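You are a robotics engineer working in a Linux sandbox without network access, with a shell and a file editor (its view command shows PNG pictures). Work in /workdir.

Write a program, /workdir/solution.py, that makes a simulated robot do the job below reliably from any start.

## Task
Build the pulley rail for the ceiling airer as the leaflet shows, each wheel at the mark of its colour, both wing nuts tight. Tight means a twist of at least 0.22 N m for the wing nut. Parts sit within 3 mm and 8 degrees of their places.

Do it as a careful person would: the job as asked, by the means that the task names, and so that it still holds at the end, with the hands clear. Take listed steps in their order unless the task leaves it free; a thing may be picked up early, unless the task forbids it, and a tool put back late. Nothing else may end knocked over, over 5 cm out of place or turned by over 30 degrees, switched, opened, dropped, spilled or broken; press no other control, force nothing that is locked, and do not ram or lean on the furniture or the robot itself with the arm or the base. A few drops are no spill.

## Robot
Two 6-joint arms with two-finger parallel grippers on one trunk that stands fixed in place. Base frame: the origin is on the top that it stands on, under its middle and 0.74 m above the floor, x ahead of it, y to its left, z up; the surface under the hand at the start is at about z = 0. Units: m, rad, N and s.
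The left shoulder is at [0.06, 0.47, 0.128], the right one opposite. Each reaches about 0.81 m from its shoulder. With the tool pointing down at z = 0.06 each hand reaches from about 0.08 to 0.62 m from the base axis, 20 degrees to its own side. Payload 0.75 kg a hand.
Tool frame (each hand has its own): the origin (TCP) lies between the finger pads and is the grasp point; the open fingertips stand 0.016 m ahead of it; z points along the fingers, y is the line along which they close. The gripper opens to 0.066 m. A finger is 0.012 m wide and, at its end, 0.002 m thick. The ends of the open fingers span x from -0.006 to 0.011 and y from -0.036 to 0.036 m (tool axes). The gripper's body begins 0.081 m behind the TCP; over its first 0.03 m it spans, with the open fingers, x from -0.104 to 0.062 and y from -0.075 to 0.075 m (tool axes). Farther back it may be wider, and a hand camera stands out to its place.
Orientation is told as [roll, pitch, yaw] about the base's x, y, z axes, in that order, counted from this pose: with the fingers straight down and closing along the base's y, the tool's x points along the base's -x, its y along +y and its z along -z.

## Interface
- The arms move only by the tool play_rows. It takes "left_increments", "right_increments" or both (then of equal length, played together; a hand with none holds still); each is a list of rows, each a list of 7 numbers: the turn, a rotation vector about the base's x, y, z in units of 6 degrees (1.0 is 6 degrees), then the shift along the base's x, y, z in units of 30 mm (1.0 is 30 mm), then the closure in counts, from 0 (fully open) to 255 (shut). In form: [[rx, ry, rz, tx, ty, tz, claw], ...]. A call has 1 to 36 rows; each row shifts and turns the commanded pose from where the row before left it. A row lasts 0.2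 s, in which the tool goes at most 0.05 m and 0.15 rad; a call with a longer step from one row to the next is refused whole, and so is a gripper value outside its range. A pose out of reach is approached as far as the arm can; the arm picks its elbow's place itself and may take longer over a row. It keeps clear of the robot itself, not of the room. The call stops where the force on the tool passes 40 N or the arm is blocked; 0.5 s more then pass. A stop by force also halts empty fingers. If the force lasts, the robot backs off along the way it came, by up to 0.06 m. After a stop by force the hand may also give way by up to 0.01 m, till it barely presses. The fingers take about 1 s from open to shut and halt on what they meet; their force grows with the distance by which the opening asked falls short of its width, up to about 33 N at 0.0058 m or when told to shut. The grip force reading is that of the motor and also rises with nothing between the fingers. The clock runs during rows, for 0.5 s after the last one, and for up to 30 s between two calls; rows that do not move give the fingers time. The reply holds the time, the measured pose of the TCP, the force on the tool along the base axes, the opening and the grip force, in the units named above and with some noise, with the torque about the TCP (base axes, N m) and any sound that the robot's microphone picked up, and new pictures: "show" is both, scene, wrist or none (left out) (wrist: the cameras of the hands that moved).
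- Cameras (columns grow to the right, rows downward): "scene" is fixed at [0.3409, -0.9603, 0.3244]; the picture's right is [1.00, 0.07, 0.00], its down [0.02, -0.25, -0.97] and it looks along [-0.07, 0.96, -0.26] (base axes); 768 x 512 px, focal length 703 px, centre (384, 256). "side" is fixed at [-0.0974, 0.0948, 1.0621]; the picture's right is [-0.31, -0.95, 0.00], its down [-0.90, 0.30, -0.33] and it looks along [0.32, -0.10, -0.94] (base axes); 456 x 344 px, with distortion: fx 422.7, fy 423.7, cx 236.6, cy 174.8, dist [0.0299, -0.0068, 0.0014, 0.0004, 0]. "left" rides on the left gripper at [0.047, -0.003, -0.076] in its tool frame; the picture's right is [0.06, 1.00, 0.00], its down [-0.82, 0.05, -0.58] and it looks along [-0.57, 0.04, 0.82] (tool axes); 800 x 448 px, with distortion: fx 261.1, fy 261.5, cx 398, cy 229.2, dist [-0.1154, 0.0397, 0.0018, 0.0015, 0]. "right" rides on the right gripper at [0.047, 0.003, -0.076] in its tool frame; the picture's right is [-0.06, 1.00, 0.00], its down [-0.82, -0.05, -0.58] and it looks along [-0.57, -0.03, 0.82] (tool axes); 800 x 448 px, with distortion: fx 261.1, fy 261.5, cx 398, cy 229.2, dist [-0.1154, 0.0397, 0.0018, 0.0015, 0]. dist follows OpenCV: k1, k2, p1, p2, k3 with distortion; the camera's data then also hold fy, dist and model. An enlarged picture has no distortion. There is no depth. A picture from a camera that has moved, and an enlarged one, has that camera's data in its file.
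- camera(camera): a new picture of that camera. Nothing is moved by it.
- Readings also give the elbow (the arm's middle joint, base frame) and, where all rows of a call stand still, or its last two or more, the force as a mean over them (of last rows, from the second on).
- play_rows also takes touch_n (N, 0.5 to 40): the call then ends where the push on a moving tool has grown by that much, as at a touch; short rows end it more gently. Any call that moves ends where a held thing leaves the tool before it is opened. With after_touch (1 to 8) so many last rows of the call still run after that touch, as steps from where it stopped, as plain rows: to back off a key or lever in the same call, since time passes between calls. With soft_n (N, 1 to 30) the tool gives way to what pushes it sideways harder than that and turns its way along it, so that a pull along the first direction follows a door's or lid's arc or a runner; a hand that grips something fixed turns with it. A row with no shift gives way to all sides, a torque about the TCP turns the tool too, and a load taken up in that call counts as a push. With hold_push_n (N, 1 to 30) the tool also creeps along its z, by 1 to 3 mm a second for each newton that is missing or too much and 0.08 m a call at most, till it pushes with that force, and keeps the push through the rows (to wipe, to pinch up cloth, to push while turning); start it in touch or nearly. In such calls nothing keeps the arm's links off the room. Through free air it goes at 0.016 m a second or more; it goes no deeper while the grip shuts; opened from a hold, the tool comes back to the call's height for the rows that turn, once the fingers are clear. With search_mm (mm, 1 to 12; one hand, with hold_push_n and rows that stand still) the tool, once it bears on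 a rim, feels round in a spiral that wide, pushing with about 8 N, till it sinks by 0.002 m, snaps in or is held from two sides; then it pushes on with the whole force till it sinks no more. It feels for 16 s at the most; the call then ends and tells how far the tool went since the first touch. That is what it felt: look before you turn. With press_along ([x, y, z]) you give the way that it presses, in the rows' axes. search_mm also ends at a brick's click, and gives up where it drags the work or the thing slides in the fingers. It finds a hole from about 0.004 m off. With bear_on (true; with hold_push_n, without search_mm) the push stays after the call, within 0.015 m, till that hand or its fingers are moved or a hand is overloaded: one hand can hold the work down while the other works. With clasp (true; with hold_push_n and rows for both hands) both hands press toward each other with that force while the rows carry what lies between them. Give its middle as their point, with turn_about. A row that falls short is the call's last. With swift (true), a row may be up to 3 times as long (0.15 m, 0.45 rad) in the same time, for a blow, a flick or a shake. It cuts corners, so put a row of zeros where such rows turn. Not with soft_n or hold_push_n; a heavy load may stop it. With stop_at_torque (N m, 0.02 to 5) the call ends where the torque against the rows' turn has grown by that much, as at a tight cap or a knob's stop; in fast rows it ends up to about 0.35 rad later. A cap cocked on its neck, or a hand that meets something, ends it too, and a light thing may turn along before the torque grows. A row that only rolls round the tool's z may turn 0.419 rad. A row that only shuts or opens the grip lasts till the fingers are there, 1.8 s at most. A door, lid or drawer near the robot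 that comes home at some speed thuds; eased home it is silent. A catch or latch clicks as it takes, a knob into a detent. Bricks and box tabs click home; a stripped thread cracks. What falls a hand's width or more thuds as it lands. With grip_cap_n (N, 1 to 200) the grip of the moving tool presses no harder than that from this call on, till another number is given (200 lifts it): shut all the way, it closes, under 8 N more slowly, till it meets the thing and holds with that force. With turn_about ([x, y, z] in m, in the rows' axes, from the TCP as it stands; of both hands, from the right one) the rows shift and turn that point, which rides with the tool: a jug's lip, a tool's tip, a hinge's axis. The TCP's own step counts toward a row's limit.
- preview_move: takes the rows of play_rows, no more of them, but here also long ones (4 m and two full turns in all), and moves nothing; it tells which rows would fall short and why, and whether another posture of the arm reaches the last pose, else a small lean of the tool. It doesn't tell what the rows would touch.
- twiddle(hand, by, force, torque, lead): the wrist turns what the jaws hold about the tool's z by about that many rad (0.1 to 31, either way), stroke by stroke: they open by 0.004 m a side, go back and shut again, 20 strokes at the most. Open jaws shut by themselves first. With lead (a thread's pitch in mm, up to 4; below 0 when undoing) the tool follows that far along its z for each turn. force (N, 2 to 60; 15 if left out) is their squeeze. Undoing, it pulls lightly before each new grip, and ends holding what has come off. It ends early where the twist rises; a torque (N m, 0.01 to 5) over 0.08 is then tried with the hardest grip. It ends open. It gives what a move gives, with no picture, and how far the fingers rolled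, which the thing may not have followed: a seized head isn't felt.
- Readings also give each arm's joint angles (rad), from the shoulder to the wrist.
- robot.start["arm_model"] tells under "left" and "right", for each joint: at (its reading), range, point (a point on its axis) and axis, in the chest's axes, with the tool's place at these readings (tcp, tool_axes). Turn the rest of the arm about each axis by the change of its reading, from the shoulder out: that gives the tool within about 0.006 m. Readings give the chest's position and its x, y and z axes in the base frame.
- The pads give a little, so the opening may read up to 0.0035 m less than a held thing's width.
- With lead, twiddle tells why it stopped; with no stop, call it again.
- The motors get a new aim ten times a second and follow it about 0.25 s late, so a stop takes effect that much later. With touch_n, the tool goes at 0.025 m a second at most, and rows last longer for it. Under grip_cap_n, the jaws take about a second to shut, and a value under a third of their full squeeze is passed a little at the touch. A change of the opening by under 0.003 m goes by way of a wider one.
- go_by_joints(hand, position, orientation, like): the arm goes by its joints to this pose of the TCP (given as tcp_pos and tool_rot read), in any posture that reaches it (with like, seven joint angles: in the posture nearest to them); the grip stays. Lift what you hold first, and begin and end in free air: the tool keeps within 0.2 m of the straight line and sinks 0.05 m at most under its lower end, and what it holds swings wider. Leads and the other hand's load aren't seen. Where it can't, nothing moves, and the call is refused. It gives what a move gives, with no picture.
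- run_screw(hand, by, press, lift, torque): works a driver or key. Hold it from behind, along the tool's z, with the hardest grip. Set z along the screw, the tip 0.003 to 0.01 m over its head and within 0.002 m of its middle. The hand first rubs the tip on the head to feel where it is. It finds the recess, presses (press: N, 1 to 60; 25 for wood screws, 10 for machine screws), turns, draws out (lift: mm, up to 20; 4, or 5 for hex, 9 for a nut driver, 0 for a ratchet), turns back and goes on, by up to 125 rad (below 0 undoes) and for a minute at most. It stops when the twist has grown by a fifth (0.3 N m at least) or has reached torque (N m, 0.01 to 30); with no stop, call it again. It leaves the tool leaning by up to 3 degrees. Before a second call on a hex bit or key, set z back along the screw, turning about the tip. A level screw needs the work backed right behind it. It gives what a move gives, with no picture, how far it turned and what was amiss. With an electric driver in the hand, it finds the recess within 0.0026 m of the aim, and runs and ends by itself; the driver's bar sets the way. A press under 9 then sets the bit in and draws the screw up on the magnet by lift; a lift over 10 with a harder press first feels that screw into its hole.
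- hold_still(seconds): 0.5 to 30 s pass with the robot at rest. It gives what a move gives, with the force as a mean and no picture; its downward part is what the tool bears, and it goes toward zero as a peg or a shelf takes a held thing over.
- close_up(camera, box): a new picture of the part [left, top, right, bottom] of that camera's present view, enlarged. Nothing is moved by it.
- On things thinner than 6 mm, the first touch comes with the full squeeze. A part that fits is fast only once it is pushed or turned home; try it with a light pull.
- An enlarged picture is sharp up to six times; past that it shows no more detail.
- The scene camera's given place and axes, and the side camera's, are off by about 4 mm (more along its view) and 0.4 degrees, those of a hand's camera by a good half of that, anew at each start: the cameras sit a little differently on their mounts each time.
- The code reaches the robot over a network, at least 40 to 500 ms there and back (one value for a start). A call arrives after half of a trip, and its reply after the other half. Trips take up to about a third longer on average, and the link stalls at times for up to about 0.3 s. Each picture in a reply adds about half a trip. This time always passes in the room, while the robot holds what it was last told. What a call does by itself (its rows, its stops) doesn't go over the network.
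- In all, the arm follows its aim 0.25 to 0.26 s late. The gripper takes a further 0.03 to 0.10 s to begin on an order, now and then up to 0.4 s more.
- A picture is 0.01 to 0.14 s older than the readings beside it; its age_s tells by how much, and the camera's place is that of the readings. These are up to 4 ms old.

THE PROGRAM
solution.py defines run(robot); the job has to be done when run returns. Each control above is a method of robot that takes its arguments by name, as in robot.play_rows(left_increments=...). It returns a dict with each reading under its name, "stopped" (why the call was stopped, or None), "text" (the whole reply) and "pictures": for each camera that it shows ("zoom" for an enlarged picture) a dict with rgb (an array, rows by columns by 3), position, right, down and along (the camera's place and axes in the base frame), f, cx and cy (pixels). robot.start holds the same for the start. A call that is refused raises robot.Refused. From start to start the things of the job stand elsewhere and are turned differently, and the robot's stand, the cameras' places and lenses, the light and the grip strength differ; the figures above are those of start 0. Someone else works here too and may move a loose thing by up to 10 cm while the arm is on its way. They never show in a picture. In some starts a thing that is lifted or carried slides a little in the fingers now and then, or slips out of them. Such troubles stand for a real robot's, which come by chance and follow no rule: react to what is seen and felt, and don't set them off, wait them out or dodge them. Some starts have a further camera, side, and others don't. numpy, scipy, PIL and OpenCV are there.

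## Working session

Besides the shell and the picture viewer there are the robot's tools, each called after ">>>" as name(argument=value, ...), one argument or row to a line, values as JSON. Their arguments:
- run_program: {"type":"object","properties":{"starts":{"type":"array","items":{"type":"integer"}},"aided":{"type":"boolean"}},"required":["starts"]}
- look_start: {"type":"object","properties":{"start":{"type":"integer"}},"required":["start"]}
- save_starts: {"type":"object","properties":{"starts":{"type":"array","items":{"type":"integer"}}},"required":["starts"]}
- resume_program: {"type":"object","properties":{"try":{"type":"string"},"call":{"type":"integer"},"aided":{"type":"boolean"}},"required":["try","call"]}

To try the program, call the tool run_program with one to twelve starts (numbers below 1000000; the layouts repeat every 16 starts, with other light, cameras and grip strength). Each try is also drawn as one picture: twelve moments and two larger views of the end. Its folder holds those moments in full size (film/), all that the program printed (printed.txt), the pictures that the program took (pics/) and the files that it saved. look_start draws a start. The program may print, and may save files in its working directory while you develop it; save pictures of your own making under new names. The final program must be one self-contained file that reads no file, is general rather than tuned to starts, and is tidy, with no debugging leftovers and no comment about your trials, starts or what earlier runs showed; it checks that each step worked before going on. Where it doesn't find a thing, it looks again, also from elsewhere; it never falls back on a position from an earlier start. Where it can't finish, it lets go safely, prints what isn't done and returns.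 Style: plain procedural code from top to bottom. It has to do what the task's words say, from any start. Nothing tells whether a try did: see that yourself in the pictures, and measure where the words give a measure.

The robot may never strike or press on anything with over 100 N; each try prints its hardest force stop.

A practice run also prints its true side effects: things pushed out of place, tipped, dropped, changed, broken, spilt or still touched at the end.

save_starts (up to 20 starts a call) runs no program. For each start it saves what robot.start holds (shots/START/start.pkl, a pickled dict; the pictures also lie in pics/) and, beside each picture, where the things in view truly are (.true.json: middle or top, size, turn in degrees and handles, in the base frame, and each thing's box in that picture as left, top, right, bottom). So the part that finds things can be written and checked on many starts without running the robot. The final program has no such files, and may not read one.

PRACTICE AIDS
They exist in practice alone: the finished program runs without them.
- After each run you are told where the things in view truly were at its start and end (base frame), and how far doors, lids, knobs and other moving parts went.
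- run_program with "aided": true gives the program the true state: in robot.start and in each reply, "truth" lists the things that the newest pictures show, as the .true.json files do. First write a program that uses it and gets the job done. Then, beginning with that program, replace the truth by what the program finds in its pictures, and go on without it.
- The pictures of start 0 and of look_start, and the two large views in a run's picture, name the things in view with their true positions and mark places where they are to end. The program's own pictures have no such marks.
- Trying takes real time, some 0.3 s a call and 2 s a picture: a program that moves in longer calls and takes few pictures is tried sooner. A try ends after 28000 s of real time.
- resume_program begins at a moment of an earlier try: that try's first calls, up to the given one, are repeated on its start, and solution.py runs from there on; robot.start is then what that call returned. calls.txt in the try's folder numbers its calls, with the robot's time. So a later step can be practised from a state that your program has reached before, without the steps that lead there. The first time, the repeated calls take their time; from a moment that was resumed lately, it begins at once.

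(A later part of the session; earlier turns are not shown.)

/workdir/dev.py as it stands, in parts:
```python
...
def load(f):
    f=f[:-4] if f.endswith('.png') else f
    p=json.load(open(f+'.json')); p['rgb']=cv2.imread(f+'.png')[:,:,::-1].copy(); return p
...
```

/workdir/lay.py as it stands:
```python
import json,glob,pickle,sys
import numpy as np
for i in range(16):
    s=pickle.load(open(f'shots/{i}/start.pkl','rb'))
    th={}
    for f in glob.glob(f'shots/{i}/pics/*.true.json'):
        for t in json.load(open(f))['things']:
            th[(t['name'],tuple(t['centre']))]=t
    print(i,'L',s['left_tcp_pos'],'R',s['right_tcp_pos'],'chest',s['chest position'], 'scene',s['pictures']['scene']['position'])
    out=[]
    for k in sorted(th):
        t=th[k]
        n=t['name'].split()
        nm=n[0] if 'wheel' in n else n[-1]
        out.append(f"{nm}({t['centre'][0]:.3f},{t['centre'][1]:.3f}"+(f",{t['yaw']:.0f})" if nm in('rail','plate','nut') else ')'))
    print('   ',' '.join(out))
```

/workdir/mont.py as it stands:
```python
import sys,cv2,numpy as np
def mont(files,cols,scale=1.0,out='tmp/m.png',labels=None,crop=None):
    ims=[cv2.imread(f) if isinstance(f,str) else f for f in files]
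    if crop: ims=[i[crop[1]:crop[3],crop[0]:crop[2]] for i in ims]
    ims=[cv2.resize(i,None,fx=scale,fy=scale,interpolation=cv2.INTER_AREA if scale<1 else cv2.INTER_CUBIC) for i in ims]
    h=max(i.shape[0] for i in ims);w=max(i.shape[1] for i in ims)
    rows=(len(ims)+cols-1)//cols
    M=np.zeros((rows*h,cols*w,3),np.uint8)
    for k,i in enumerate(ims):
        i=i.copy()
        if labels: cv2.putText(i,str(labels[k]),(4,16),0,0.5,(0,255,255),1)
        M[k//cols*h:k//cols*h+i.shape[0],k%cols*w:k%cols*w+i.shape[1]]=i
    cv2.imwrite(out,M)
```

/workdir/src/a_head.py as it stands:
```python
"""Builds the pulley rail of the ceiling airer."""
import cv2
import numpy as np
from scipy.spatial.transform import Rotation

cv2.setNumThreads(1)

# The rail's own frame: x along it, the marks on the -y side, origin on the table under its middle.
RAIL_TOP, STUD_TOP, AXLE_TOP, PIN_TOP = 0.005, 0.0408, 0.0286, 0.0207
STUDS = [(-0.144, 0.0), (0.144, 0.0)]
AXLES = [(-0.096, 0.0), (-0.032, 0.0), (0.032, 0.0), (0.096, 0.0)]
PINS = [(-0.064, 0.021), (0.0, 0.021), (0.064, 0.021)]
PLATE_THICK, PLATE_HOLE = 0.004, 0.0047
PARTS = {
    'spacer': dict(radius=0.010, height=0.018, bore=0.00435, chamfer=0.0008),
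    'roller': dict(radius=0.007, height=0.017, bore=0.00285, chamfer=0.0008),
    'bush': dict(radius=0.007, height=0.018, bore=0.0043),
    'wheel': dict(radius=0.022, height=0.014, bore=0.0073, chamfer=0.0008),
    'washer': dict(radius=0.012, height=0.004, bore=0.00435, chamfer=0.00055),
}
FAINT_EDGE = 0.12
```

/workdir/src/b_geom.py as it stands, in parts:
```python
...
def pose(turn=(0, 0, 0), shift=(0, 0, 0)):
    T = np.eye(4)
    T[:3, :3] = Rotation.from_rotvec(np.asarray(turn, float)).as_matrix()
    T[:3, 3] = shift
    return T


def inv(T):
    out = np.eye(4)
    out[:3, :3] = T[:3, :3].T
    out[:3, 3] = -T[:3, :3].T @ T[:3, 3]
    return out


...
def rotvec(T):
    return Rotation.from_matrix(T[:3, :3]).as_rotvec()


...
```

```bash
cd /workdir; python3 lay.py; cat t6.py t8.py; cat shots/1/pics/000_scene.true.json | head -c 2500; ls shots/1/pics start0/pics
```

```text
0 L [0.3453, 0.068, 0.2051] R [0.2862, -0.2072, 0.3031] chest [-0.0001, 0.0, 0.128] scene [ 0.3409 -0.9603  0.3244]
    spacer(0.190,-0.252) spacer(0.215,-0.074) blue(0.112,0.234) bush(0.179,0.128) bush(0.237,0.001) bush(0.325,0.286) bush(0.426,0.150) green(0.386,0.319) washer(0.432,-0.296) red(0.308,0.182) rail(0.308,-0.046,-92) plate(0.431,-0.078,-90) roller(0.205,-0.164) roller(0.385,-0.408) roller(0.476,-0.407) yellow(0.069,0.096)
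1 L [0.3425, 0.0822, 0.2049] R [0.3123, -0.1629, 0.2356] chest [-0.0002, 0.0, 0.128] scene [-0.3687  0.5132  0.4018]
    spacer(0.217,-0.082) spacer(0.238,-0.278) blue(0.122,0.170) bush(0.210,0.057) bush(0.235,-0.004) bush(0.365,-0.063) bush(0.410,0.271) green(0.324,0.276) washer(0.430,-0.268) red(0.395,0.188) rail(0.302,-0.050,-90) plate(0.430,-0.050,-90) roller(0.182,-0.419) roller(0.298,-0.393) roller(0.363,-0.133) yellow(0.211,0.190)
2 L [0.3241, 0.1406, 0.2607] R [0.3069, -0.1748, 0.2468] chest [-0.0001, -0.0001, 0.1282] scene [ 0.1634 -0.8315  0.394 ]
    spacer(0.203,-0.197) spacer(0.443,-0.350) blue(0.247,0.390) bush(0.364,0.253) bush(0.369,-0.024) bush(0.489,0.233) bush(0.548,0.233) green(0.465,0.302) washer(0.442,-0.219) red(0.282,0.281) rail(0.302,0.000,-90) plate(0.453,-0.002,-93) roller(0.087,-0.045) roller(0.185,-0.338) roller(0.219,-0.067) yellow(0.126,0.181)
3 L [0.3441, 0.0775, 0.2052] R [0.2851, -0.2094, 0.3166] chest [0.0001, 0.0, 0.1282] scene [ 0.0353 -0.9369  0.461 ]
    spacer(0.308,-0.277) spacer(0.509,-0.433) blue(0.162,0.259) bush(0.207,0.170) bush(0.229,-0.150) bush(0.358,0.324) bush(0.500,0.006) green(0.336,0.262) washer(0.430,-0.268) red(0.324,0.183) rail(0.318,-0.049,-83) plate(0.430,-0.050,-90) roller(0.089,-0.238) roller(0.245,-0.308) roller(0.355,-0.277) yellow(0.135,-0.009)
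4 L [0.3395, 0.0942, 0.2049] R [0.3891, -0.2721, 0.2068] chest [-0.0001, 0.0001, 0.1277] scene [-0.2763  0.6142  0.4487]
    spacer(0.146,-0.056) spacer(0.357,-0.440) blue(0.098,0.130) bush(0.196,0.269) bush(0.202,-0.093) bush(0.206,0.014) bush(0.415,0.160) green(0.316,0.241) washer(0.430,-0.268) red(0.223,0.189) rail(0.309,-0.031,-93) plate(0.430,-0.050,-90) roller(0.061,-0.274) roller(0.157,-0.335) roller(0.219,-0.249) yellow(0.205,0.076)
5 L [0.3241, 0.1419, 0.2797] R [0.3131, -0.1626, 0.2401] chest [0.0, -0.0001, 0.128] scene [-0.0254 -0.9834  0.3886]
    spacer(0.211,-0.329) spacer(0.337,-0.233) blue(0.177,0.155) bush(0.088,0.176) bush(0.369,0.166) bush(0.446,0.269) bush(0.508,0.251) green(0.365,0.280) washer(0.466,-0.209) red(0.344,0.071) rail(0.234,-0.079,88) plate(0.458,0.009,-88) roller(0.056,-0.331) roller(0.447,-0.402) roller(0.501,-0.354) yellow(0.270,0.169)
6 L [0.3686, 0.1958, 0.2064] R [0.328, -0.1281, 0.2524] chest [0.0002, -0.0001, 0.1281] scene [ 0.1103 -0.8587  0.5225]
    spacer(0.090,-0.159) spacer(0.161,-0.115) blue(0.229,0.324) bush(0.067,0.210) bush(0.152,-0.064) bush(0.400,0.378) bush(0.404,0.241) green(0.348,0.301) washer(0.471,-0.221) red(0.341,0.219) rail(0.311,-0.006,-89) plate(0.451,-0.004,-85) roller(0.173,-0.014) roller(0.246,-0.007) roller(0.417,-0.347) yellow(0.188,0.170)
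7 L [0.3306, 0.1242, 0.2523] R [0.3139, -0.1617, 0.2358] chest [-0.0, -0.0002, 0.1281] scene [-0.1217 -0.988   0.4247]
    spacer(0.270,-0.429) spacer(0.313,-0.369) blue(0.177,0.205) bush(0.096,0.326) bush(0.108,0.032) bush(0.293,0.328) bush(0.662,0.204) green(0.429,0.287) washer(0.446,-0.240) red(0.356,0.185) rail(0.302,-0.046,-78) plate(0.443,-0.022,-89) roller(0.170,-0.324) roller(0.276,-0.291) roller(0.379,-0.419) yellow(0.258,0.197)
8 L [0.2873, -0.0047, 0.2038] R [0.3069, -0.3663, 0.2834] chest [-0.0, 0.0, 0.1282] scene [ 0.5094 -0.9832  0.5621]
    spacer(0.339,-0.388) spacer(0.421,-0.574) blue(0.170,0.178) bush(0.192,-0.145) bush(0.236,0.204) bush(0.372,0.038) bush(0.510,0.136) green(0.326,0.231) washer(0.430,-0.368) red(0.244,0.124) rail(0.289,-0.131,-94) plate(0.430,-0.150,-90) roller(0.128,-0.342) roller(0.301,-0.516) roller(0.339,-0.528) yellow(0.116,-0.087)
9 L [0.3348, 0.1085, 0.2051] R [0.3302, -0.1207, 0.2056] chest [0.0001, -0.0001, 0.1282] scene [ 0.4984 -0.9425  0.401 ]
    spacer(0.362,-0.336) spacer(0.593,-0.350) blue(0.203,0.281) bush(0.300,0.151) bush(0.430,0.176) bush(0.431,0.220) bush(0.519,0.272) green(0.428,0.295) washer(0.430,-0.268) red(0.335,0.260) rail(0.318,-0.065,-97) plate(0.430,-0.050,-90) roller(0.186,-0.332) roller(0.220,-0.305) roller(0.274,-0.334) yellow(0.179,0.204)
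10 L [0.3678, 0.1982, 0.2063] R [0.3298, -0.1213, 0.2058] chest [-0.0001, -0.0001, 0.1279] scene [0.3536 0.8569 0.4124]
    spacer(0.206,-0.435) spacer(0.545,-0.392) blue(0.177,0.294) bush(0.088,0.104) bush(0.153,0.098) bush(0.279,0.287) bush(0.573,0.230) green(0.431,0.278) washer(0.419,-0.239) red(0.361,0.232) rail(0.297,-0.031,-95) plate(0.421,-0.021,-91) roller(0.187,-0.280) roller(0.223,-0.092) roller(0.285,-0.371) yellow(0.280,0.201)
11 L [0.3264, 0.1332, 0.2061] R [0.3187, -0.1508, 0.2542] chest [0.0001, 0.0001, 0.1279] scene [ 0.0858 -0.8658  0.5282]
    spacer(0.114,-0.182) spacer(0.138,-0.090) blue(0.203,0.085) bush(0.039,0.256) bush(0.325,0.345) bush(0.440,0.147) bush(0.515,0.239) green(0.255,0.166) washer(0.453,-0.291) red(0.338,0.206) rail(0.310,-0.067,-82) plate(0.438,-0.074,-86) roller(0.156,-0.155) roller(0.223,-0.412) roller(0.230,-0.144) yellow(0.115,-0.027)
12 L [0.3355, 0.1064, 0.2334] R [0.362, -0.2068, 0.2062] chest [0.0, 0.0001, 0.128] scene [0.4955 0.8099 0.3979]
    spacer(0.119,-0.271) spacer(0.305,-0.373) blue(0.277,0.270) bush(0.180,0.225) bush(0.434,0.311) bush(0.469,0.263) bush(0.655,0.143) green(0.433,0.193) washer(0.436,-0.262) red(0.338,0.169) rail(0.296,-0.057,-91) plate(0.449,-0.044,-93) roller(0.216,-0.282) roller(0.237,0.034) roller(0.353,-0.141) yellow(0.171,0.146)
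13 L [0.3498, 0.0358, 0.2039] R [0.3178, -0.319, 0.3171] chest [-0.0, 0.0, 0.1279] scene [ 0.0665 -0.9613  0.5127]
    spacer(0.188,-0.175) spacer(0.400,-0.449) blue(0.145,0.227) bush(0.116,-0.127) bush(0.239,-0.057) bush(0.425,0.166) bush(0.470,0.115) green(0.432,0.250) washer(0.416,-0.308) red(0.346,0.158) rail(0.312,-0.095,-89) plate(0.416,-0.090,-90) roller(0.208,-0.127) roller(0.250,-0.386) roller(0.361,-0.421) yellow(0.154,0.121)
14 L [0.3278, 0.1323, 0.2611] R [0.3079, -0.1721, 0.2436] chest [-0.0002, 0.0, 0.128] scene [0.0307 0.7862 0.4724]
    spacer(0.263,-0.406) spacer(0.541,-0.309) blue(0.193,0.306) bush(0.180,0.119) bush(0.273,0.275) bush(0.454,0.159) bush(0.497,-0.024) green(0.402,0.275) washer(0.431,-0.288) red(0.313,0.196) rail(0.333,-0.064,-86) plate(0.431,-0.070,-90) roller(0.264,-0.181) roller(0.287,-0.369) roller(0.482,-0.401) yellow(0.081,0.112)
15 L [0.3427, 0.0834, 0.2063] R [0.3059, -0.2859, 0.3099] chest [-0.0001, -0.0, 0.1279] scene [ 0.1381 -0.9839  0.4078]
    spacer(0.104,-0.141) spacer(0.329,-0.346) blue(0.099,0.283) bush(0.086,0.015) bush(0.269,0.250) bush(0.287,0.161) bush(0.410,0.130) green(0.307,0.322) washer(0.406,-0.307) red(0.327,0.228) rail(0.257,-0.087,86) plate(0.405,-0.089,-90) roller(0.262,-0.408) roller(0.346,-0.161) roller(0.485,-0.340) yellow(0.344,0.155)
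from dev import *
for f in 'a_head b_geom d_fit e_shapes'.split(): exec(open(f'src/{f}.py').read())
from t2 import fingermask
def truth(i):
    th={}
    for f in glob.glob(f'shots/{i%16}/pics/*.true.json'):
        for t in json.load(open(f))['things']: th[(t['name'],tuple(t['centre']))]=t
    return list(th.values())
def scene_outline(th,piv):
    def fn(eye):
        eye=eye+piv; o=[]
        for t in th:
            k=t['name'].split()[-1]; c=np.array([*t['centre'][:2],t['foot_top_z'][0]])
            W=pose((0,0,np.radians(t['yaw'])),c); e=apply(inv(W),eye)
            if np.hypot(*e[:2])>.3 and k not in('rail','plate'): continue
            S=rail_outline(e) if k=='rail' else plate_outline(e) if k=='plate' else round_outline(k,e)[:50:2]*[1,1,1,1,1,1,2]
            o.append(np.c_[apply(W,S[:,:3])-piv,S[:,3:6]@W[:3,:3].T,S[:,6]])
        return np.vstack(o)
    return fn
def draw(p,T,S):
    im=p['rgb'][:,:,::-1].copy()
    for q in project(p,apply(T,S[:,:3])):
        if 0<=q[0]<799 and 0<=q[1]<447: im[int(round(q[1])),int(round(q[0]))]=(0,255,0)
    return im
if __name__=='__main__':
  jobs=[]
  for i in range(16):
    s=pickle.load(open(f'shots/{i}/start.pkl','rb'))
    for h in('left','right'): jobs.append((i,h,f'shots/{i}/pics/000_{h}',s,s['arm_model'][h]))
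  for st in(1,17):
    L=pickle.load(open(f'runs/004_start{st}/log.pkl','rb'))
    for f in sorted(glob.glob(f'runs/004_start{st}/pics/0*t.png')):
        h='left' if 'left' in f else 'right'; p=load(f)
        rs=[l[2] for l in L[1:] if (h in l[2].get('pictures',{}) and np.allclose(l[2]['pictures'][h]['position'],p['position']))]
        if rs: jobs.append((st,h,f,rs[0],L[0][2]['arm_model'][h]))
  D=[];ims=[]
  for st,h,f,r,am in jobs:
    p=load(f); C=campose(p); H=pose(shift=r[h+'_tcp_pos']);H[:3,:3]=rotm(r[h+'_tool_rot']); X=inv(H)@C
    ray=C[:3,:3]@np.array([0,-.3,1]); piv=C[:3,3]-ray*C[2,3]/ray[2]
    e=np.radians([-.8,0,-3.2] if h=='left' else [-2.5,-2,3.3])
    H0=H.copy();H0[:3,:3]=Rot.from_rotvec(e).as_matrix()@H[:3,:3]
    fn=scene_outline(truth(st),piv); T=inv(H0@X)@pose(shift=piv); fm=fingermask(p); best=(0,0)
    for T1 in best_shifts(p,fn,[T@pose((a,b,c),(0,0,z)) for a in(-.025,0,.025) for b in(-.025,0,.025) for c in(-.02,0,.02) for z in(0,)],.025,fm,keep=3):
        T1,sh,_=refine(p,fn,T1,T,[.05]*3+[.02]*3,(8,6,4,3,2,2),fm)
        if sh>best[1]: best=(T1,sh)
    T,sh=best; Ht=pose(shift=piv)@inv(T)@inv(X)
    D.append(dict(st=st,h=h,H=H,Ht=Ht,q=np.array(r[h+'_joint angles']),am=am,f=f,sh=sh))
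    e=Rot.from_matrix(Ht[:3,:3]@H[:3,:3].T).as_rotvec()
  pickle.dump(D,open('tmp/D.pkl','wb'))
  for d in sorted(D,key=lambda d:(d['h'],'runs' in d['f'],d['f'][-13:] if 'runs' in d['f'] else '')):
    if d['st']==17: continue
    H,Ht=d['H'],d['Ht']; e=Rot.from_matrix(Ht[:3,:3]@H[:3,:3].T).as_rotvec()
    print(d['st'],d['h'][0],H[:3,3].round(2),'yaw %.1f'%np.arctan2(-H[1,0],-H[0,0]),'dp',((Ht-H)[:3,3]*1e3).round(0),'dr',np.degrees(e).round(1),round(d['sh'],2))
from dev import *
for f in 'a_head b_geom d_fit e_shapes'.split(): exec(open(f'src/{f}.py').read())
from t6 import draw
L=pickle.load(open('runs/005_start1/log.pkl','rb'))
def XH(h,r=L[0][2]):
    H=pose(shift=r[h+'_tcp_pos']);H[:3,:3]=rotm(r[h+'_tool_rot']); return inv(H)@camera_pose(r['pictures'][h])
print(XH('left').round(4));print(XH('right').round(4))
d='runs/005_start1/pics/'
V=[(d+'095_right',.066),(d+'103_right',.0525),(d+'104_right',.0396),(d+'105_right',.0278),(d+'106_right',.0147),(d+'081_zoom',.066),(d+'083_zoom',.023),('runs/004_start1/pics/040_zoom',.066),('runs/004_start1/pics/005_zoom',.066)]
g0=np.array([6,0,16, 2, -5,0,16, 13,21,-20, -13,0,-20, 0,0,0])*1e-3
def fing(g,gap):
    o=[]
    for s in(1,-1):
        f=lambda p:np.array([p[0],s*(gap/2+p[1]),p[2]])+g[13:16]*[s,1,s]
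        A=f(g[:3]);A2=f(g[:3]+[0,g[3],0]);B=f(g[4:7])
        o+=[line(A,B,8),line(A2,f(g[7:10]),24),line(B,f(g[10:13]),24),line(A,A2,2)]
    return np.vstack(o)
T=inv(XH('right'));g=g0.copy();P=[(load(f),gap) for f,gap in V]
for rad in(14,10,7,5,3,2,2):
    Cs=[]
    for p,gap in P:
        if rad>7 and 'dist' not in p: Cs.append(None);continue
        S=fing(g,gap); S2,uv,n=in_picture(p,T,S,None); o,st=nearest_edges(p,uv,n,rad*(1 if 'dist' in p else 2))
        Cs.append(([int(np.argmin(abs(S-s).sum(1))) for s in S2],uv+o[:,None]*n,n))
    r=least_squares(lambda x:np.concatenate([(x-g0)/.01]+[((project(p,apply(T,fing(x,gap)[c[0],:3]))-c[1])*c[2]).sum(1) for (p,gap),c in zip(P,Cs) if c]),g,loss='cauchy',f_scale=rad/3,x_scale=1e-3); g=r.x
print((g*1e3).round(2),(abs(r.fun)<1).mean())
ims=[draw(p,T,fing(g,gap)) for p,gap in P]
mont([ims[i] for i in(0,4,5,6)]+[cv2.imread(d+'092_right.png'),cv2.imread(d+'108_right.png')],2,1,'tmp/m1.png')
{"time_s": 0.0, "things": [{"name": "steel pulley rail", "centre": [0.302, -0.05, 0.02], "size": [0.36, 0.06, 0.04], "yaw": -90.0, "tilt": 0, "foot_top_z": [0.0, 0.041], "box": [278, 272, 508, 370]}, {"name": "white guide roller", "centre": [0.363, -0.133, 0.009], "size": [0.014, 0.014, 0.017], "yaw": 99.0, "tilt": 0, "foot_top_z": [0.0, 0.017], "box": [415, 284, 424, 297]}, {"name": "white guide roller", "centre": [0.298, -0.393, 0.009], "size": [0.014, 0.014, 0.017], "yaw": -27.0, "tilt": 0, "foot_top_z": [0.0, 0.017], "box": [559, 259, 568, 272]}, {"name": "white guide roller", "centre": [0.182, -0.419, 0.009], "size": [0.014, 0.014, 0.017], "yaw": 0.0, "tilt": 0, "foot_top_z": [0.0, 0.017], "box": [630, 275, 640, 288]}, {"name": "brass bush", "centre": [0.41, 0.271, 0.009], "size": [0.022, 0.022, 0.018], "yaw": 137.0, "tilt": 0, "foot_top_z":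 [0.0, 0.018], "box": [135, 347, 154, 367]}, {"name": "red pulley wheel", "centre": [0.395, 0.188, 0.007], "size": [0.044, 0.044, 0.014], "yaw": -135.0, "tilt": 0, "foot_top_z": [0.0, 0.014], "box": [194, 331, 231, 355]}, {"name": "brass bush", "centre": [0.235, -0.004, 0.009], "size": [0.022, 0.022, 0.018], "yaw": 63.0, "tilt": 0, "foot_top_z": [0.0, 0.018], "box": [401, 335, 418, 353]}, {"name": "yellow pulley wheel", "centre": [0.211, 0.19, 0.007], "size": [0.044, 0.044, 0.014], "yaw": 32.0, "tilt": 0, "foot_top_z": [0.0, 0.014], "box": [266, 387, 307, 419]}, {"name": "brass bush", "centre": [0.21, 0.057, 0.009], "size": [0.022, 0.022, 0.018], "yaw": 31.0, "tilt": 0, "foot_top_z": [0.0, 0.018], "box": [375, 356, 394, 376]}, {"name": "green pulley wheel", "centre": [0.324, 0.276, 0.007], "size": [0.044, 0.044, 0.014], "yaw": -74.0, "tilt": 0, "foot_top_z": [0.0, 0.014], "box": [147, 372, 189, 402]}, {"name": "brass bush", "centre": [0.365, -0.063, 0.009], "size": [0.022, 0.022, 0.018], "yaw": -137.0, "tilt": 0, "foot_top_z": [0.0, 0.018], "box": [375, 294, 390, 309]}, {"name": "blue pulley wheel", "centre": [0.122, 0.17, 0.007], "size": [0.044, 0.044, 0.014], "yaw": 13.0, "tilt": 0, "foot_top_z": [0.0, 0.014], "box": [328, 415, 373, 451]}, {"name": "teal cover plate", "centre": [0.43, -0.05, 0.014], "size": [0.32, 0.052, 0.004], "yaw": -90.0, "tilt": 0, "foot_top_z": [0.012, 0.016], "box": [245, 259, 439, 321]}, {"name": "black spacer", "centre": [0.217, -0.082, 0.009], "size": [0.02, 0.02, 0.018], "yaw": -87.0, "tilt": 0, "foot_top_z": [0.0, 0.018], "box": [456, 322, 472, 341]}, {"name": "orange fibre washer", "shots/1/pics:
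000_left.json
000_left.png
000_left.true.json
000_right.json
000_right.png
000_right.true.json
000_scene.json
000_scene.png
000_scene.true.json
000_side.json
000_side.png
000_side.true.json

start0/pics:
000_left.json
000_left.png
000_right.json
000_right.png
000_scene.json
000_scene.png
000_side.json
000_side.png
```

View /workdir/start0/pics/000_scene.png

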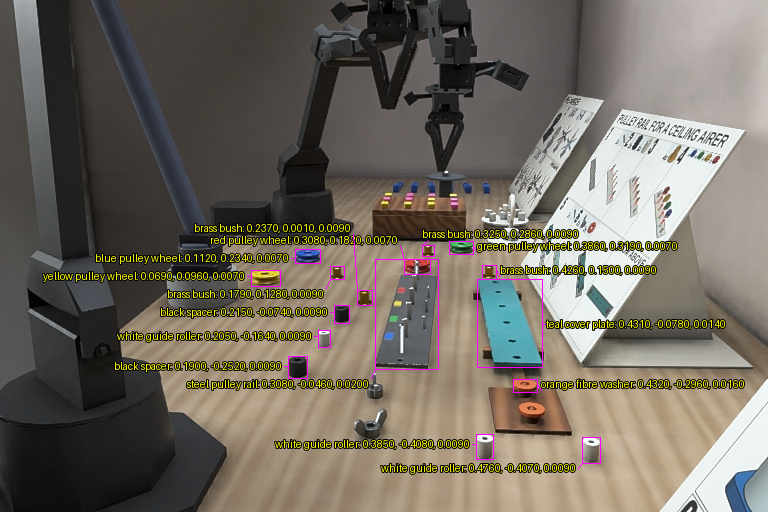

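View /workdir/start0/pics/000_left.png

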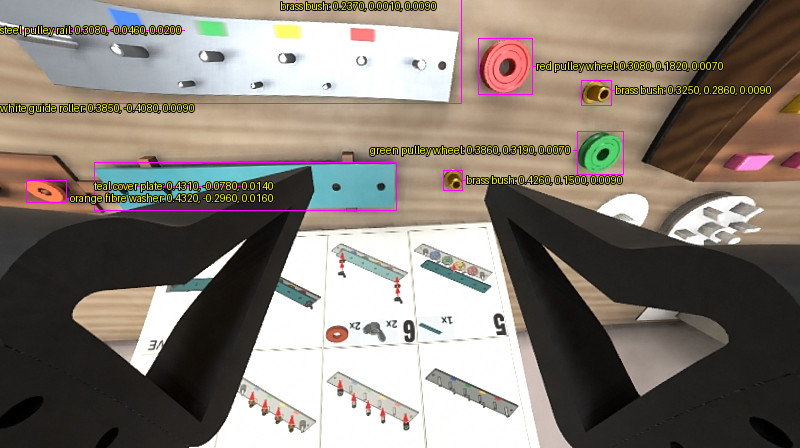

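```bash
cd /workdir; python3 -c "
import pickle,numpy as np
for i in (0,5):
  s=pickle.load(open(f'shots/{i}/start.pkl','rb'))
  for h in ('left','right'):
    am=s['arm_model'][h]
    if i==0 or h=='left':
      for k,v in am.items(): print(i,h,k,v)
print([k for k in s]); print({k:v for k,v in s['pictures']['left'].items() if k!='rgb'})
for i in range(16):
  s=pickle.load(open(f'shots/{i}/start.pkl','rb'))
  print(i,s['left_tool_rot'],s['right_tool_rot'],s['arm_model']['left']['point'][0],s['arm_model']['right']['point'][0],round(s['pictures']['left']['f'],1),round(s['pictures']['right']['f'],1))
"
```

```text
0 left at [0.95312, 0.52116, 0.0, 0.89518, 0.00087, 1.74847, 0.94632]
0 left range [[-3.05433, 3.05433], [-1.81514, 1.22173], [0.0, 0.0], [0.03491, 3.10669], [-3.05433, 3.05433], [-1.8326, 2.19911], [-3.05433, 3.05433]]
0 left point [[0.06, 0.47, -0.048], [0.06, 0.47, 0.0], [0.06, 0.47, 0.0], [0.1764, 0.3061, 0.2306], [0.2909, 0.145, 0.2614], [0.3481, 0.0645, 0.2768], [0.3466, 0.0664, 0.172]]
0 left axis [[0.0, 0.0, -1.0], [0.8152, 0.5792, 0.0], [0.0, 0.0, 0.0], [0.8152, 0.5792, 0.0], [-0.5722, 0.8055, -0.154], [0.8153, 0.579, -0.0009], [0.0141, -0.0183, 0.9997]]
0 left slides [False, False, False, False, False, False, False]
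0 left tcp [0.3454, 0.0681, 0.0771]
0 left tool_axes [[-0.9999, 0.006, 0.0134], [0.0062, 0.9998, 0.0182], [-0.0133, 0.0183, -0.9997]]
0 right at [0.85923, 0.00209, 0.0, 1.31615, 0.00192, 1.84324, 0.85312]
0 right range [[-3.05433, 3.05433], [-1.81514, 1.22173], [0.0, 0.0], [0.03491, 3.10669], [-3.05433, 3.05433], [-1.8326, 2.19911], [-3.05433, 3.05433]]
0 right point [[0.06, -0.47, -0.048], [0.06, -0.47, 0.0], [0.06, -0.47, 0.0], [0.0993, -0.4244, 0.2999], [0.2258, -0.2777, 0.3499], [0.289, -0.2044, 0.3748], [0.2875, -0.2059, 0.2701]]
0 right axis [[0.0, 0.0, 1.0], [-0.7573, 0.653, 0.0], [0.0, 0.0, 0.0], [-0.7573, 0.653, 0.0], [0.6323, 0.7333, 0.2498], [-0.7577, 0.6527, 0.0019], [-0.0144, -0.0139, -0.9998]]
0 right slides [False, False, False, False, False, False, False]
0 right tcp [0.2862, -0.2072, 0.1751]
0 right tool_axes [[-0.9999, -0.0057, 0.0137], [-0.0059, 0.9999, -0.0138], [-0.0136, -0.0139, -0.9998]]
5 left at [0.89291, 0.26197, 0.0, 1.04894, 0.0007, 1.85127, 0.88802]
5 left range [[-3.05433, 3.05433], [-1.81514, 1.22173], [0.0, 0.0], [0.03491, 3.10669], [-3.05433, 3.05433], [-1.8326, 2.19911], [-3.05433, 3.05433]]
5 left point [[0.06, 0.47, -0.048], [0.06, 0.47, 0.0], [0.06, 0.47, 0.0], [0.1448, 0.3647, 0.2744], [0.266, 0.2141, 0.3257], [0.3266, 0.1388, 0.3514], [0.3252, 0.1405, 0.2467]]
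5 left axis [[0.0, 0.0, -1.0], [0.7789, 0.6271, 0.0], [0.0, 0.0, 0.0], [0.7789, 0.6271, 0.0], [-0.6061, 0.7528, -0.2569], [0.7791, 0.6269, -0.0007], [0.0136, -0.0157, 0.9998]]
5 left slides [False, False, False, False, False, False, False]
5 left tcp [0.324, 0.142, 0.1517]
5 left tool_axes [[-0.9999, 0.0042, 0.0128], [0.0044, 0.9999, 0.0157], [-0.0128, 0.0157, -0.9998]]
['stopped', 'text', 't', 'left_tcp_pos', 'left_tool_rot', 'left_contact_force', 'left_torque', 'left_finger_gap', 'left_grasp_force', 'left_joint angles', 'left_elbow', 'right_tcp_pos', 'right_tool_rot', 'right_contact_force', 'right_torque', 'right_finger_gap', 'right_grasp_force', 'right_joint angles', 'right_elbow', 'chest position', 'chest axes', 'pictures', 'arm_model']
{'position': array([0.279 , 0.1384, 0.3563]), 'right': array([-0.0551,  0.9983,  0.0164]), 'down': array([0.8247, 0.0363, 0.5644]), 'along': array([ 0.5628,  0.0446, -0.8253]), 'f': 261.1, 'cx': 398.0, 'cy': 229.2, 'fy': 261.5, 'dist': array([-0.1154,  0.0397,  0.0018,  0.0015,  0.    ]), 'model': 'radial', 'age_s': 0.02}
0 [0.017, 0.014, -0.007] [-0.014, 0.014, 0.005] [0.06, 0.47, -0.048] [0.06, -0.47, -0.048] 261.1 261.1
1 [0.019, 0.014, -0.009] [-0.014, 0.014, 0.005] [0.06, 0.47, -0.048] [0.06, -0.47, -0.048] 261.1 261.1
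2 [0.017, 0.014, -0.005] [-0.016, 0.014, 0.005] [0.06, 0.47, -0.048] [0.06, -0.47, -0.048] 261.1 261.1
3 [0.018, 0.014, -0.007] [-0.014, 0.012, 0.005] [0.06, 0.47, -0.048] [0.06, -0.47, -0.048] 261.1 261.1
4 [0.019, 0.014, -0.007] [-0.011, 0.017, 0.004] [0.06, 0.47, -0.048] [0.06, -0.47, -0.048] 261.1 261.1
5 [0.016, 0.012, -0.005] [-0.014, 0.012, 0.005] [0.06, 0.47, -0.048] [0.06, -0.47, -0.048] 261.1 261.1
6 [0.014, 0.016, -0.005] [-0.018, 0.014, 0.005] [0.06, 0.47, -0.048] [0.06, -0.47, -0.048] 261.1 261.1
7 [0.017, 0.014, -0.005] [-0.014, 0.012, 0.007] [0.06, 0.47, -0.048] [0.06, -0.47, -0.048] 261.1 261.1
8 [0.021, 0.011, -0.009] [-0.007, 0.014, 0.002] [0.06, 0.47, -0.048] [0.06, -0.47, -0.048] 261.1 261.1
9 [0.018, 0.016, -0.005] [-0.018, 0.016, 0.007] [0.06, 0.47, -0.048] [0.06, -0.47, -0.048] 261.1 261.1
10 [0.014, 0.015, -0.004] [-0.016, 0.014, 0.007] [0.06, 0.47, -0.048] [0.06, -0.47, -0.048] 261.1 261.1
11 [0.016, 0.014, -0.007] [-0.014, 0.012, 0.009] [0.06, 0.47, -0.048] [0.06, -0.47, -0.048] 261.1 261.1
12 [0.017, 0.014, -0.005] [-0.014, 0.016, 0.005] [0.06, 0.47, -0.048] [0.06, -0.47, -0.048] 261.1 261.1
13 [0.021, 0.014, -0.009] [-0.007, 0.016, 0.002] [0.06, 0.47, -0.048] [0.06, -0.47, -0.048] 261.1 261.1
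14 [0.018, 0.012, -0.005] [-0.016, 0.014, 0.005] [0.06, 0.47, -0.048] [0.06, -0.47, -0.048] 261.1 261.1
15 [0.019, 0.014, -0.007] [-0.01, 0.014, 0.0] [0.06, 0.47, -0.048] [0.06, -0.47, -0.048] 261.1 261.1
```

```bash
cd /workdir; cat > src/c_arm.py <<'EOF'

# ---------------------------------------------------------------- the arms' geometry
# Joint angles are counted alike for both arms: waist, shoulder, elbow, forearm roll, wrist, tool roll.

def tool_pose(reading, hand):
    T = pose(shift=reading[hand + '_tcp_pos'])
    T[:3, :3] = Rotation.from_euler('xyz', reading[hand + '_tool_rot']).as_matrix() @ np.diag([-1.0, 1.0, -1.0])
    return T


def about(axis, angle):
    c, s = np.cos(angle), np.sin(angle)
    i, j = (axis + 1) % 3, (axis + 2) % 3
    T = np.eye(4)
    T[i, i], T[i, j], T[j, i], T[j, j] = c, -s, s, c
    return T


def hand_pose(place, yaw, tilt=0.0):
    """The tool pointing down at a place; a tilt above 0 points it ahead, the way the camera looks."""
    T = about(2, yaw) @ about(1, np.pi - tilt)
    T[:3, 3] = place
    return T


def forward(arm, q):
    T = about(2, q[0]) @ about(1, q[1])
    elbow = arm['shoulder'] + T[:3, :3] @ (UPPER_ARM * np.array([np.sin(ARM_BEND), 0, np.cos(ARM_BEND)]))
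    T = T @ about(1, q[2])
    wrist = elbow + FOREARM * T[:3, 2]
    T = T @ about(2, q[3]) @ about(1, q[4]) @ about(2, q[5])
    T[:3, 3] = wrist + HAND * T[:3, 2]
    return T


def joints(arm, T):
    """The joint angles, elbow up, that bring the tool to a pose or as near as they can."""
    w = T[:3, 3] - HAND * T[:3, 2] - arm['shoulder']
    waist, lean = np.arctan2(w[1], w[0]), np.arctan2(np.hypot(w[0], w[1]), w[2])
    d = min(np.linalg.norm(w), UPPER_ARM + FOREARM - 1e-6)
    upper = lean - np.arccos((UPPER_ARM ** 2 + d * d - FOREARM ** 2) / (2 * UPPER_ARM * d))
    fore = lean + np.arccos((FOREARM ** 2 + d * d - UPPER_ARM ** 2) / (2 * FOREARM * d))
    M = (about(2, waist) @ about(1, fore))[:3, :3].T @ T[:3, :3]
    return np.array([waist, upper - ARM_BEND, fore - upper + ARM_BEND, np.arctan2(M[1, 2], M[0, 2]),
                     np.arccos(np.clip(M[2, 2], -1, 1)), np.arctan2(M[2, 1], -M[2, 0])])
EOF
cat >> src/a_head.py <<'EOF'
UPPER_ARM, ARM_BEND, FOREARM, HAND = 0.30594, 0.1974, 0.300, 0.1998
EOF
cat > k.py <<'EOF'
from dev import *
import glob as _g
for _f in sorted(_g.glob('/workdir/src/[a-y]_*.py')): exec(compile(open(_f).read(),_f,'exec'))
EOF
cat > t9.py <<'EOF'
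from k import *
L=pickle.load(open('runs/005_start1/log.pkl','rb'))
for h,s in(('left',-1),('right',1)):
    arm=dict(shoulder=np.array([.06,-s*.47,.128]));E=[]
    for l in L:
        r=l[2]
        if h+'_tcp_pos' not in r: continue
        T=tool_pose(r,h);q=joints(arm,T);qr=np.array(r[h+'_joint angles'])[[0,1,3,4,5,6]]*[s,1,1,s,1,s]
        assert np.allclose(forward(arm,q),T,atol=1e-6)
        E.append(np.r_[(q-qr)*1e3,(forward(arm,qr)-T)[:3,3]*1e3])
    E=np.array(E);print(h,E.mean(0),E.std(0))
print(np.array([l[2]['right_joint angles'] for l in L[-25:] if 'right_joint angles' in l[2]]))
print(np.array([l[2]['right_tcp_pos'] for l in L[-25:] if 'right_joint angles' in l[2]])*1000)
EOF
python3 t9.py
```

```text
left [-0.257 -1.869  2.112  0.87  -0.866 -1.024  0.155 -0.436  0.067] [0.828 0.863 1.172 0.682 1.166 1.009 0.24  0.187 0.307]
right [ 0.575 -2.102  1.882 -0.47  -0.472  1.183  0.395  0.238 -0.211] [0.776 0.844 1.047 0.985 0.972 1.059 0.292 0.23  0.261]
[[ 0.494  0.286  0.     1.602  0.035  1.285 -1.084]
 [ 0.492  0.384  0.     1.719  0.003  1.03  -1.087]
 [ 0.496  0.384  0.     1.728 -0.003  1.026 -1.08 ]
 [ 0.496  0.356  0.     1.726  0.002  1.082 -1.08 ]
 [ 0.496  0.356  0.     1.733  0.     1.025 -1.068]
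 [ 0.496  0.358  0.     1.735  0.     1.026 -1.066]
 [ 0.504  0.288  0.     1.665 -0.005  1.21  -1.065]
 [ 0.342  0.058  0.     1.738 -0.037  1.368  0.335]
 [ 1.056 -0.065  0.     2.061 -0.023  1.14   1.077]
 [ 1.058  0.063  0.     2.168  0.     0.902  1.068]
 [ 1.058 -0.019  0.     2.07   0.005  1.121  1.051]
 [ 1.129  0.119  0.     1.845 -0.002  1.164  1.126]
 [ 1.141  0.223  0.     1.922 -0.002  0.99   1.147]
 [ 1.141  0.152  0.     1.857 -0.002  1.157  1.147]
 [ 1.141  0.152  0.     1.85  -0.002  1.166  1.145]
 [ 1.141  0.152  0.     1.85  -0.002  1.166  1.145]
 [ 1.141  0.15   0.     1.85  -0.002  1.166  1.143]
 [ 1.141  0.15   0.     1.85  -0.002  1.166  1.143]
 [ 1.141  0.15   0.     1.85  -0.002  1.166  1.143]]
[[ 427.7 -265.1  105.9]
 [ 436.5 -267.    31.9]
 [ 434.3 -268.    29.4]
 [ 427.  -271.    41.9]
 [ 435.1 -267.2   40.2]
 [ 434.2 -267.4   39.1]
 [ 425.5 -269.3   87.7]
 [ 406.1 -354.3  157.8]
 [ 218.5 -198.3  107.8]
 [ 215.7 -193.5   40.4]
 [ 213.3 -196.4   90.8]
 [ 220.1 -131.5  104.2]
 [ 217.5 -126.3   45. ]
 [ 215.  -132.7   88.7]
 [ 215.1 -132.4   90.4]
 [ 215.1 -132.2   90.7]
 [ 215.2 -132.1   90.9]
 [ 215.3 -131.8   91. ]
 [ 215.3 -131.6   91.2]]
```

```bash
cd /workdir; cat > rec.py <<'EOF'

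import pickle, time
LOG=[]
def slim(r):
    return {k:({c:{a:b for a,b in p.items() if a!='rgb'} for c,p in v.items()} if k=='pictures' else v) for k,v in r.items()}
class Rec:
    def __init__(s,robot): s.r=robot; s.start=robot.start; s.Refused=robot.Refused; s.last=robot.start; LOG.append(('start',{},slim(robot.start),0)); s.f=open('log.pkl','wb'); pickle.dump(LOG[0],s.f)
    def __getattr__(s,name):
        f=getattr(s.r,name)
        def g(**k):
            t=time.time(); r=f(**k)
            LOG.append((name,k,slim(r),time.time()-t))
            if 'left_tcp_pos' in r: s.last=r
            pickle.dump(LOG[-1],s.f); s.f.flush()
            return r
        return g
EOF
cat >> dev.py <<'EOF'
def readlog(d):
    L=[]
    with open(d+'/log.pkl','rb') as f:
        while True:
            try: L.append(pickle.load(f))
            except EOFError: return L
EOF
cat > exp.py <<'EOF'

def run(robot):
    robot=Rec(robot)
    rng=np.random.default_rng(0)
    A={h:dict(shoulder=np.array([.06,s*.47,.128])) for h,s in(('left',1),('right',-1))}
    cmd={};D=[]
    def go(T,n=2,rest=0,tag='',**k):
        a={}
        for h in T:
            r=rotvec(T[h]@inv(cmd[h]))/np.radians(6)/n; t=(T[h]-cmd[h])[:3,3]/.03/n
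            a[h+'_increments']=[[*r,*t,100]]*n+[[0]*6+[100]]*rest; cmd[h]=T[h]
        r=robot.play_rows(**a,**k)
        for h in T: D.append((tag,h,cmd[h],tool_pose(r,h),r[h+'_contact_force'],r[h+'_torque'],r['stopped']))
        pickle.dump(D,open('D.pkl','wb'))
        return r
    for h,s in(('left',1),('right',-1)):
        cmd[h]=hand_pose((.25,s*.25,.15),0)
        r=robot.go_by_joints(hand=h,position=[.25,s*.25,.15],orientation=[0,0,0]); print(r['text'][:300])
    for P,yaw in(((.25,.25,.13),0),((.33,.12,.12),.8),((.15,.2,.12),-1.)):
        T={h:hand_pose((P[0],s*P[1],P[2]),s*yaw) for h,s in(('left',1),('right',-1))}
        go(T,12,tag='far')
        q0={h:joints(A[h],T[h]) for h in T}
        for i in range(14):
            go({h:forward(A[h],q0[h]+rng.choice([-1,1],6)*rng.uniform(.015,.035,6)) for h in T},3,rest=i%2*3,tag='rand%d'%(i%2))
        for sgn in(1,-1):
            q={h:q0[h]-sgn*.03 for h in T}
            go({h:forward(A[h],q[h]) for h in T},3,tag='pre')
            go(T,3,tag='creep')
            for i in range(1,5):
                go({h:forward(A[h],q0[h]+sgn*.001*i) for h in T},1,tag='creep')
    h='right'
    go({h:hand_pose((.2,-.16,.08),0)},12,tag='far')
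    go({h:hand_pose((.2,-.16,.04),0)},4,tag='far')
    r=go({h:hand_pose((.2,-.16,-.02),0)},6,tag='touch',touch_n=6);print(r['text'])
    r=go({h:cmd[h]},1,tag='after');print(r[h+'_tcp_pos'],r[h+'_contact_force'])
    r=go({h:pose(shift=(0,0,.03))@cmd[h]},3,tag='after');print(r[h+'_tcp_pos'],r[h+'_tool_rot'],r[h+'_contact_force'])
    for i in range(9):
        r=go({h:pose(shift=(0,0,-.007))@cmd[h]},1,tag='press');print(r[h+'_tcp_pos'],r[h+'_contact_force'],r['stopped'])
    go({h:pose(shift=(0,0,.1))@cmd[h]},4,tag='after')
EOF
cat src/a_head.py src/b_geom.py src/c_arm.py rec.py exp.py > solution.py
```

```text
(no output)
```

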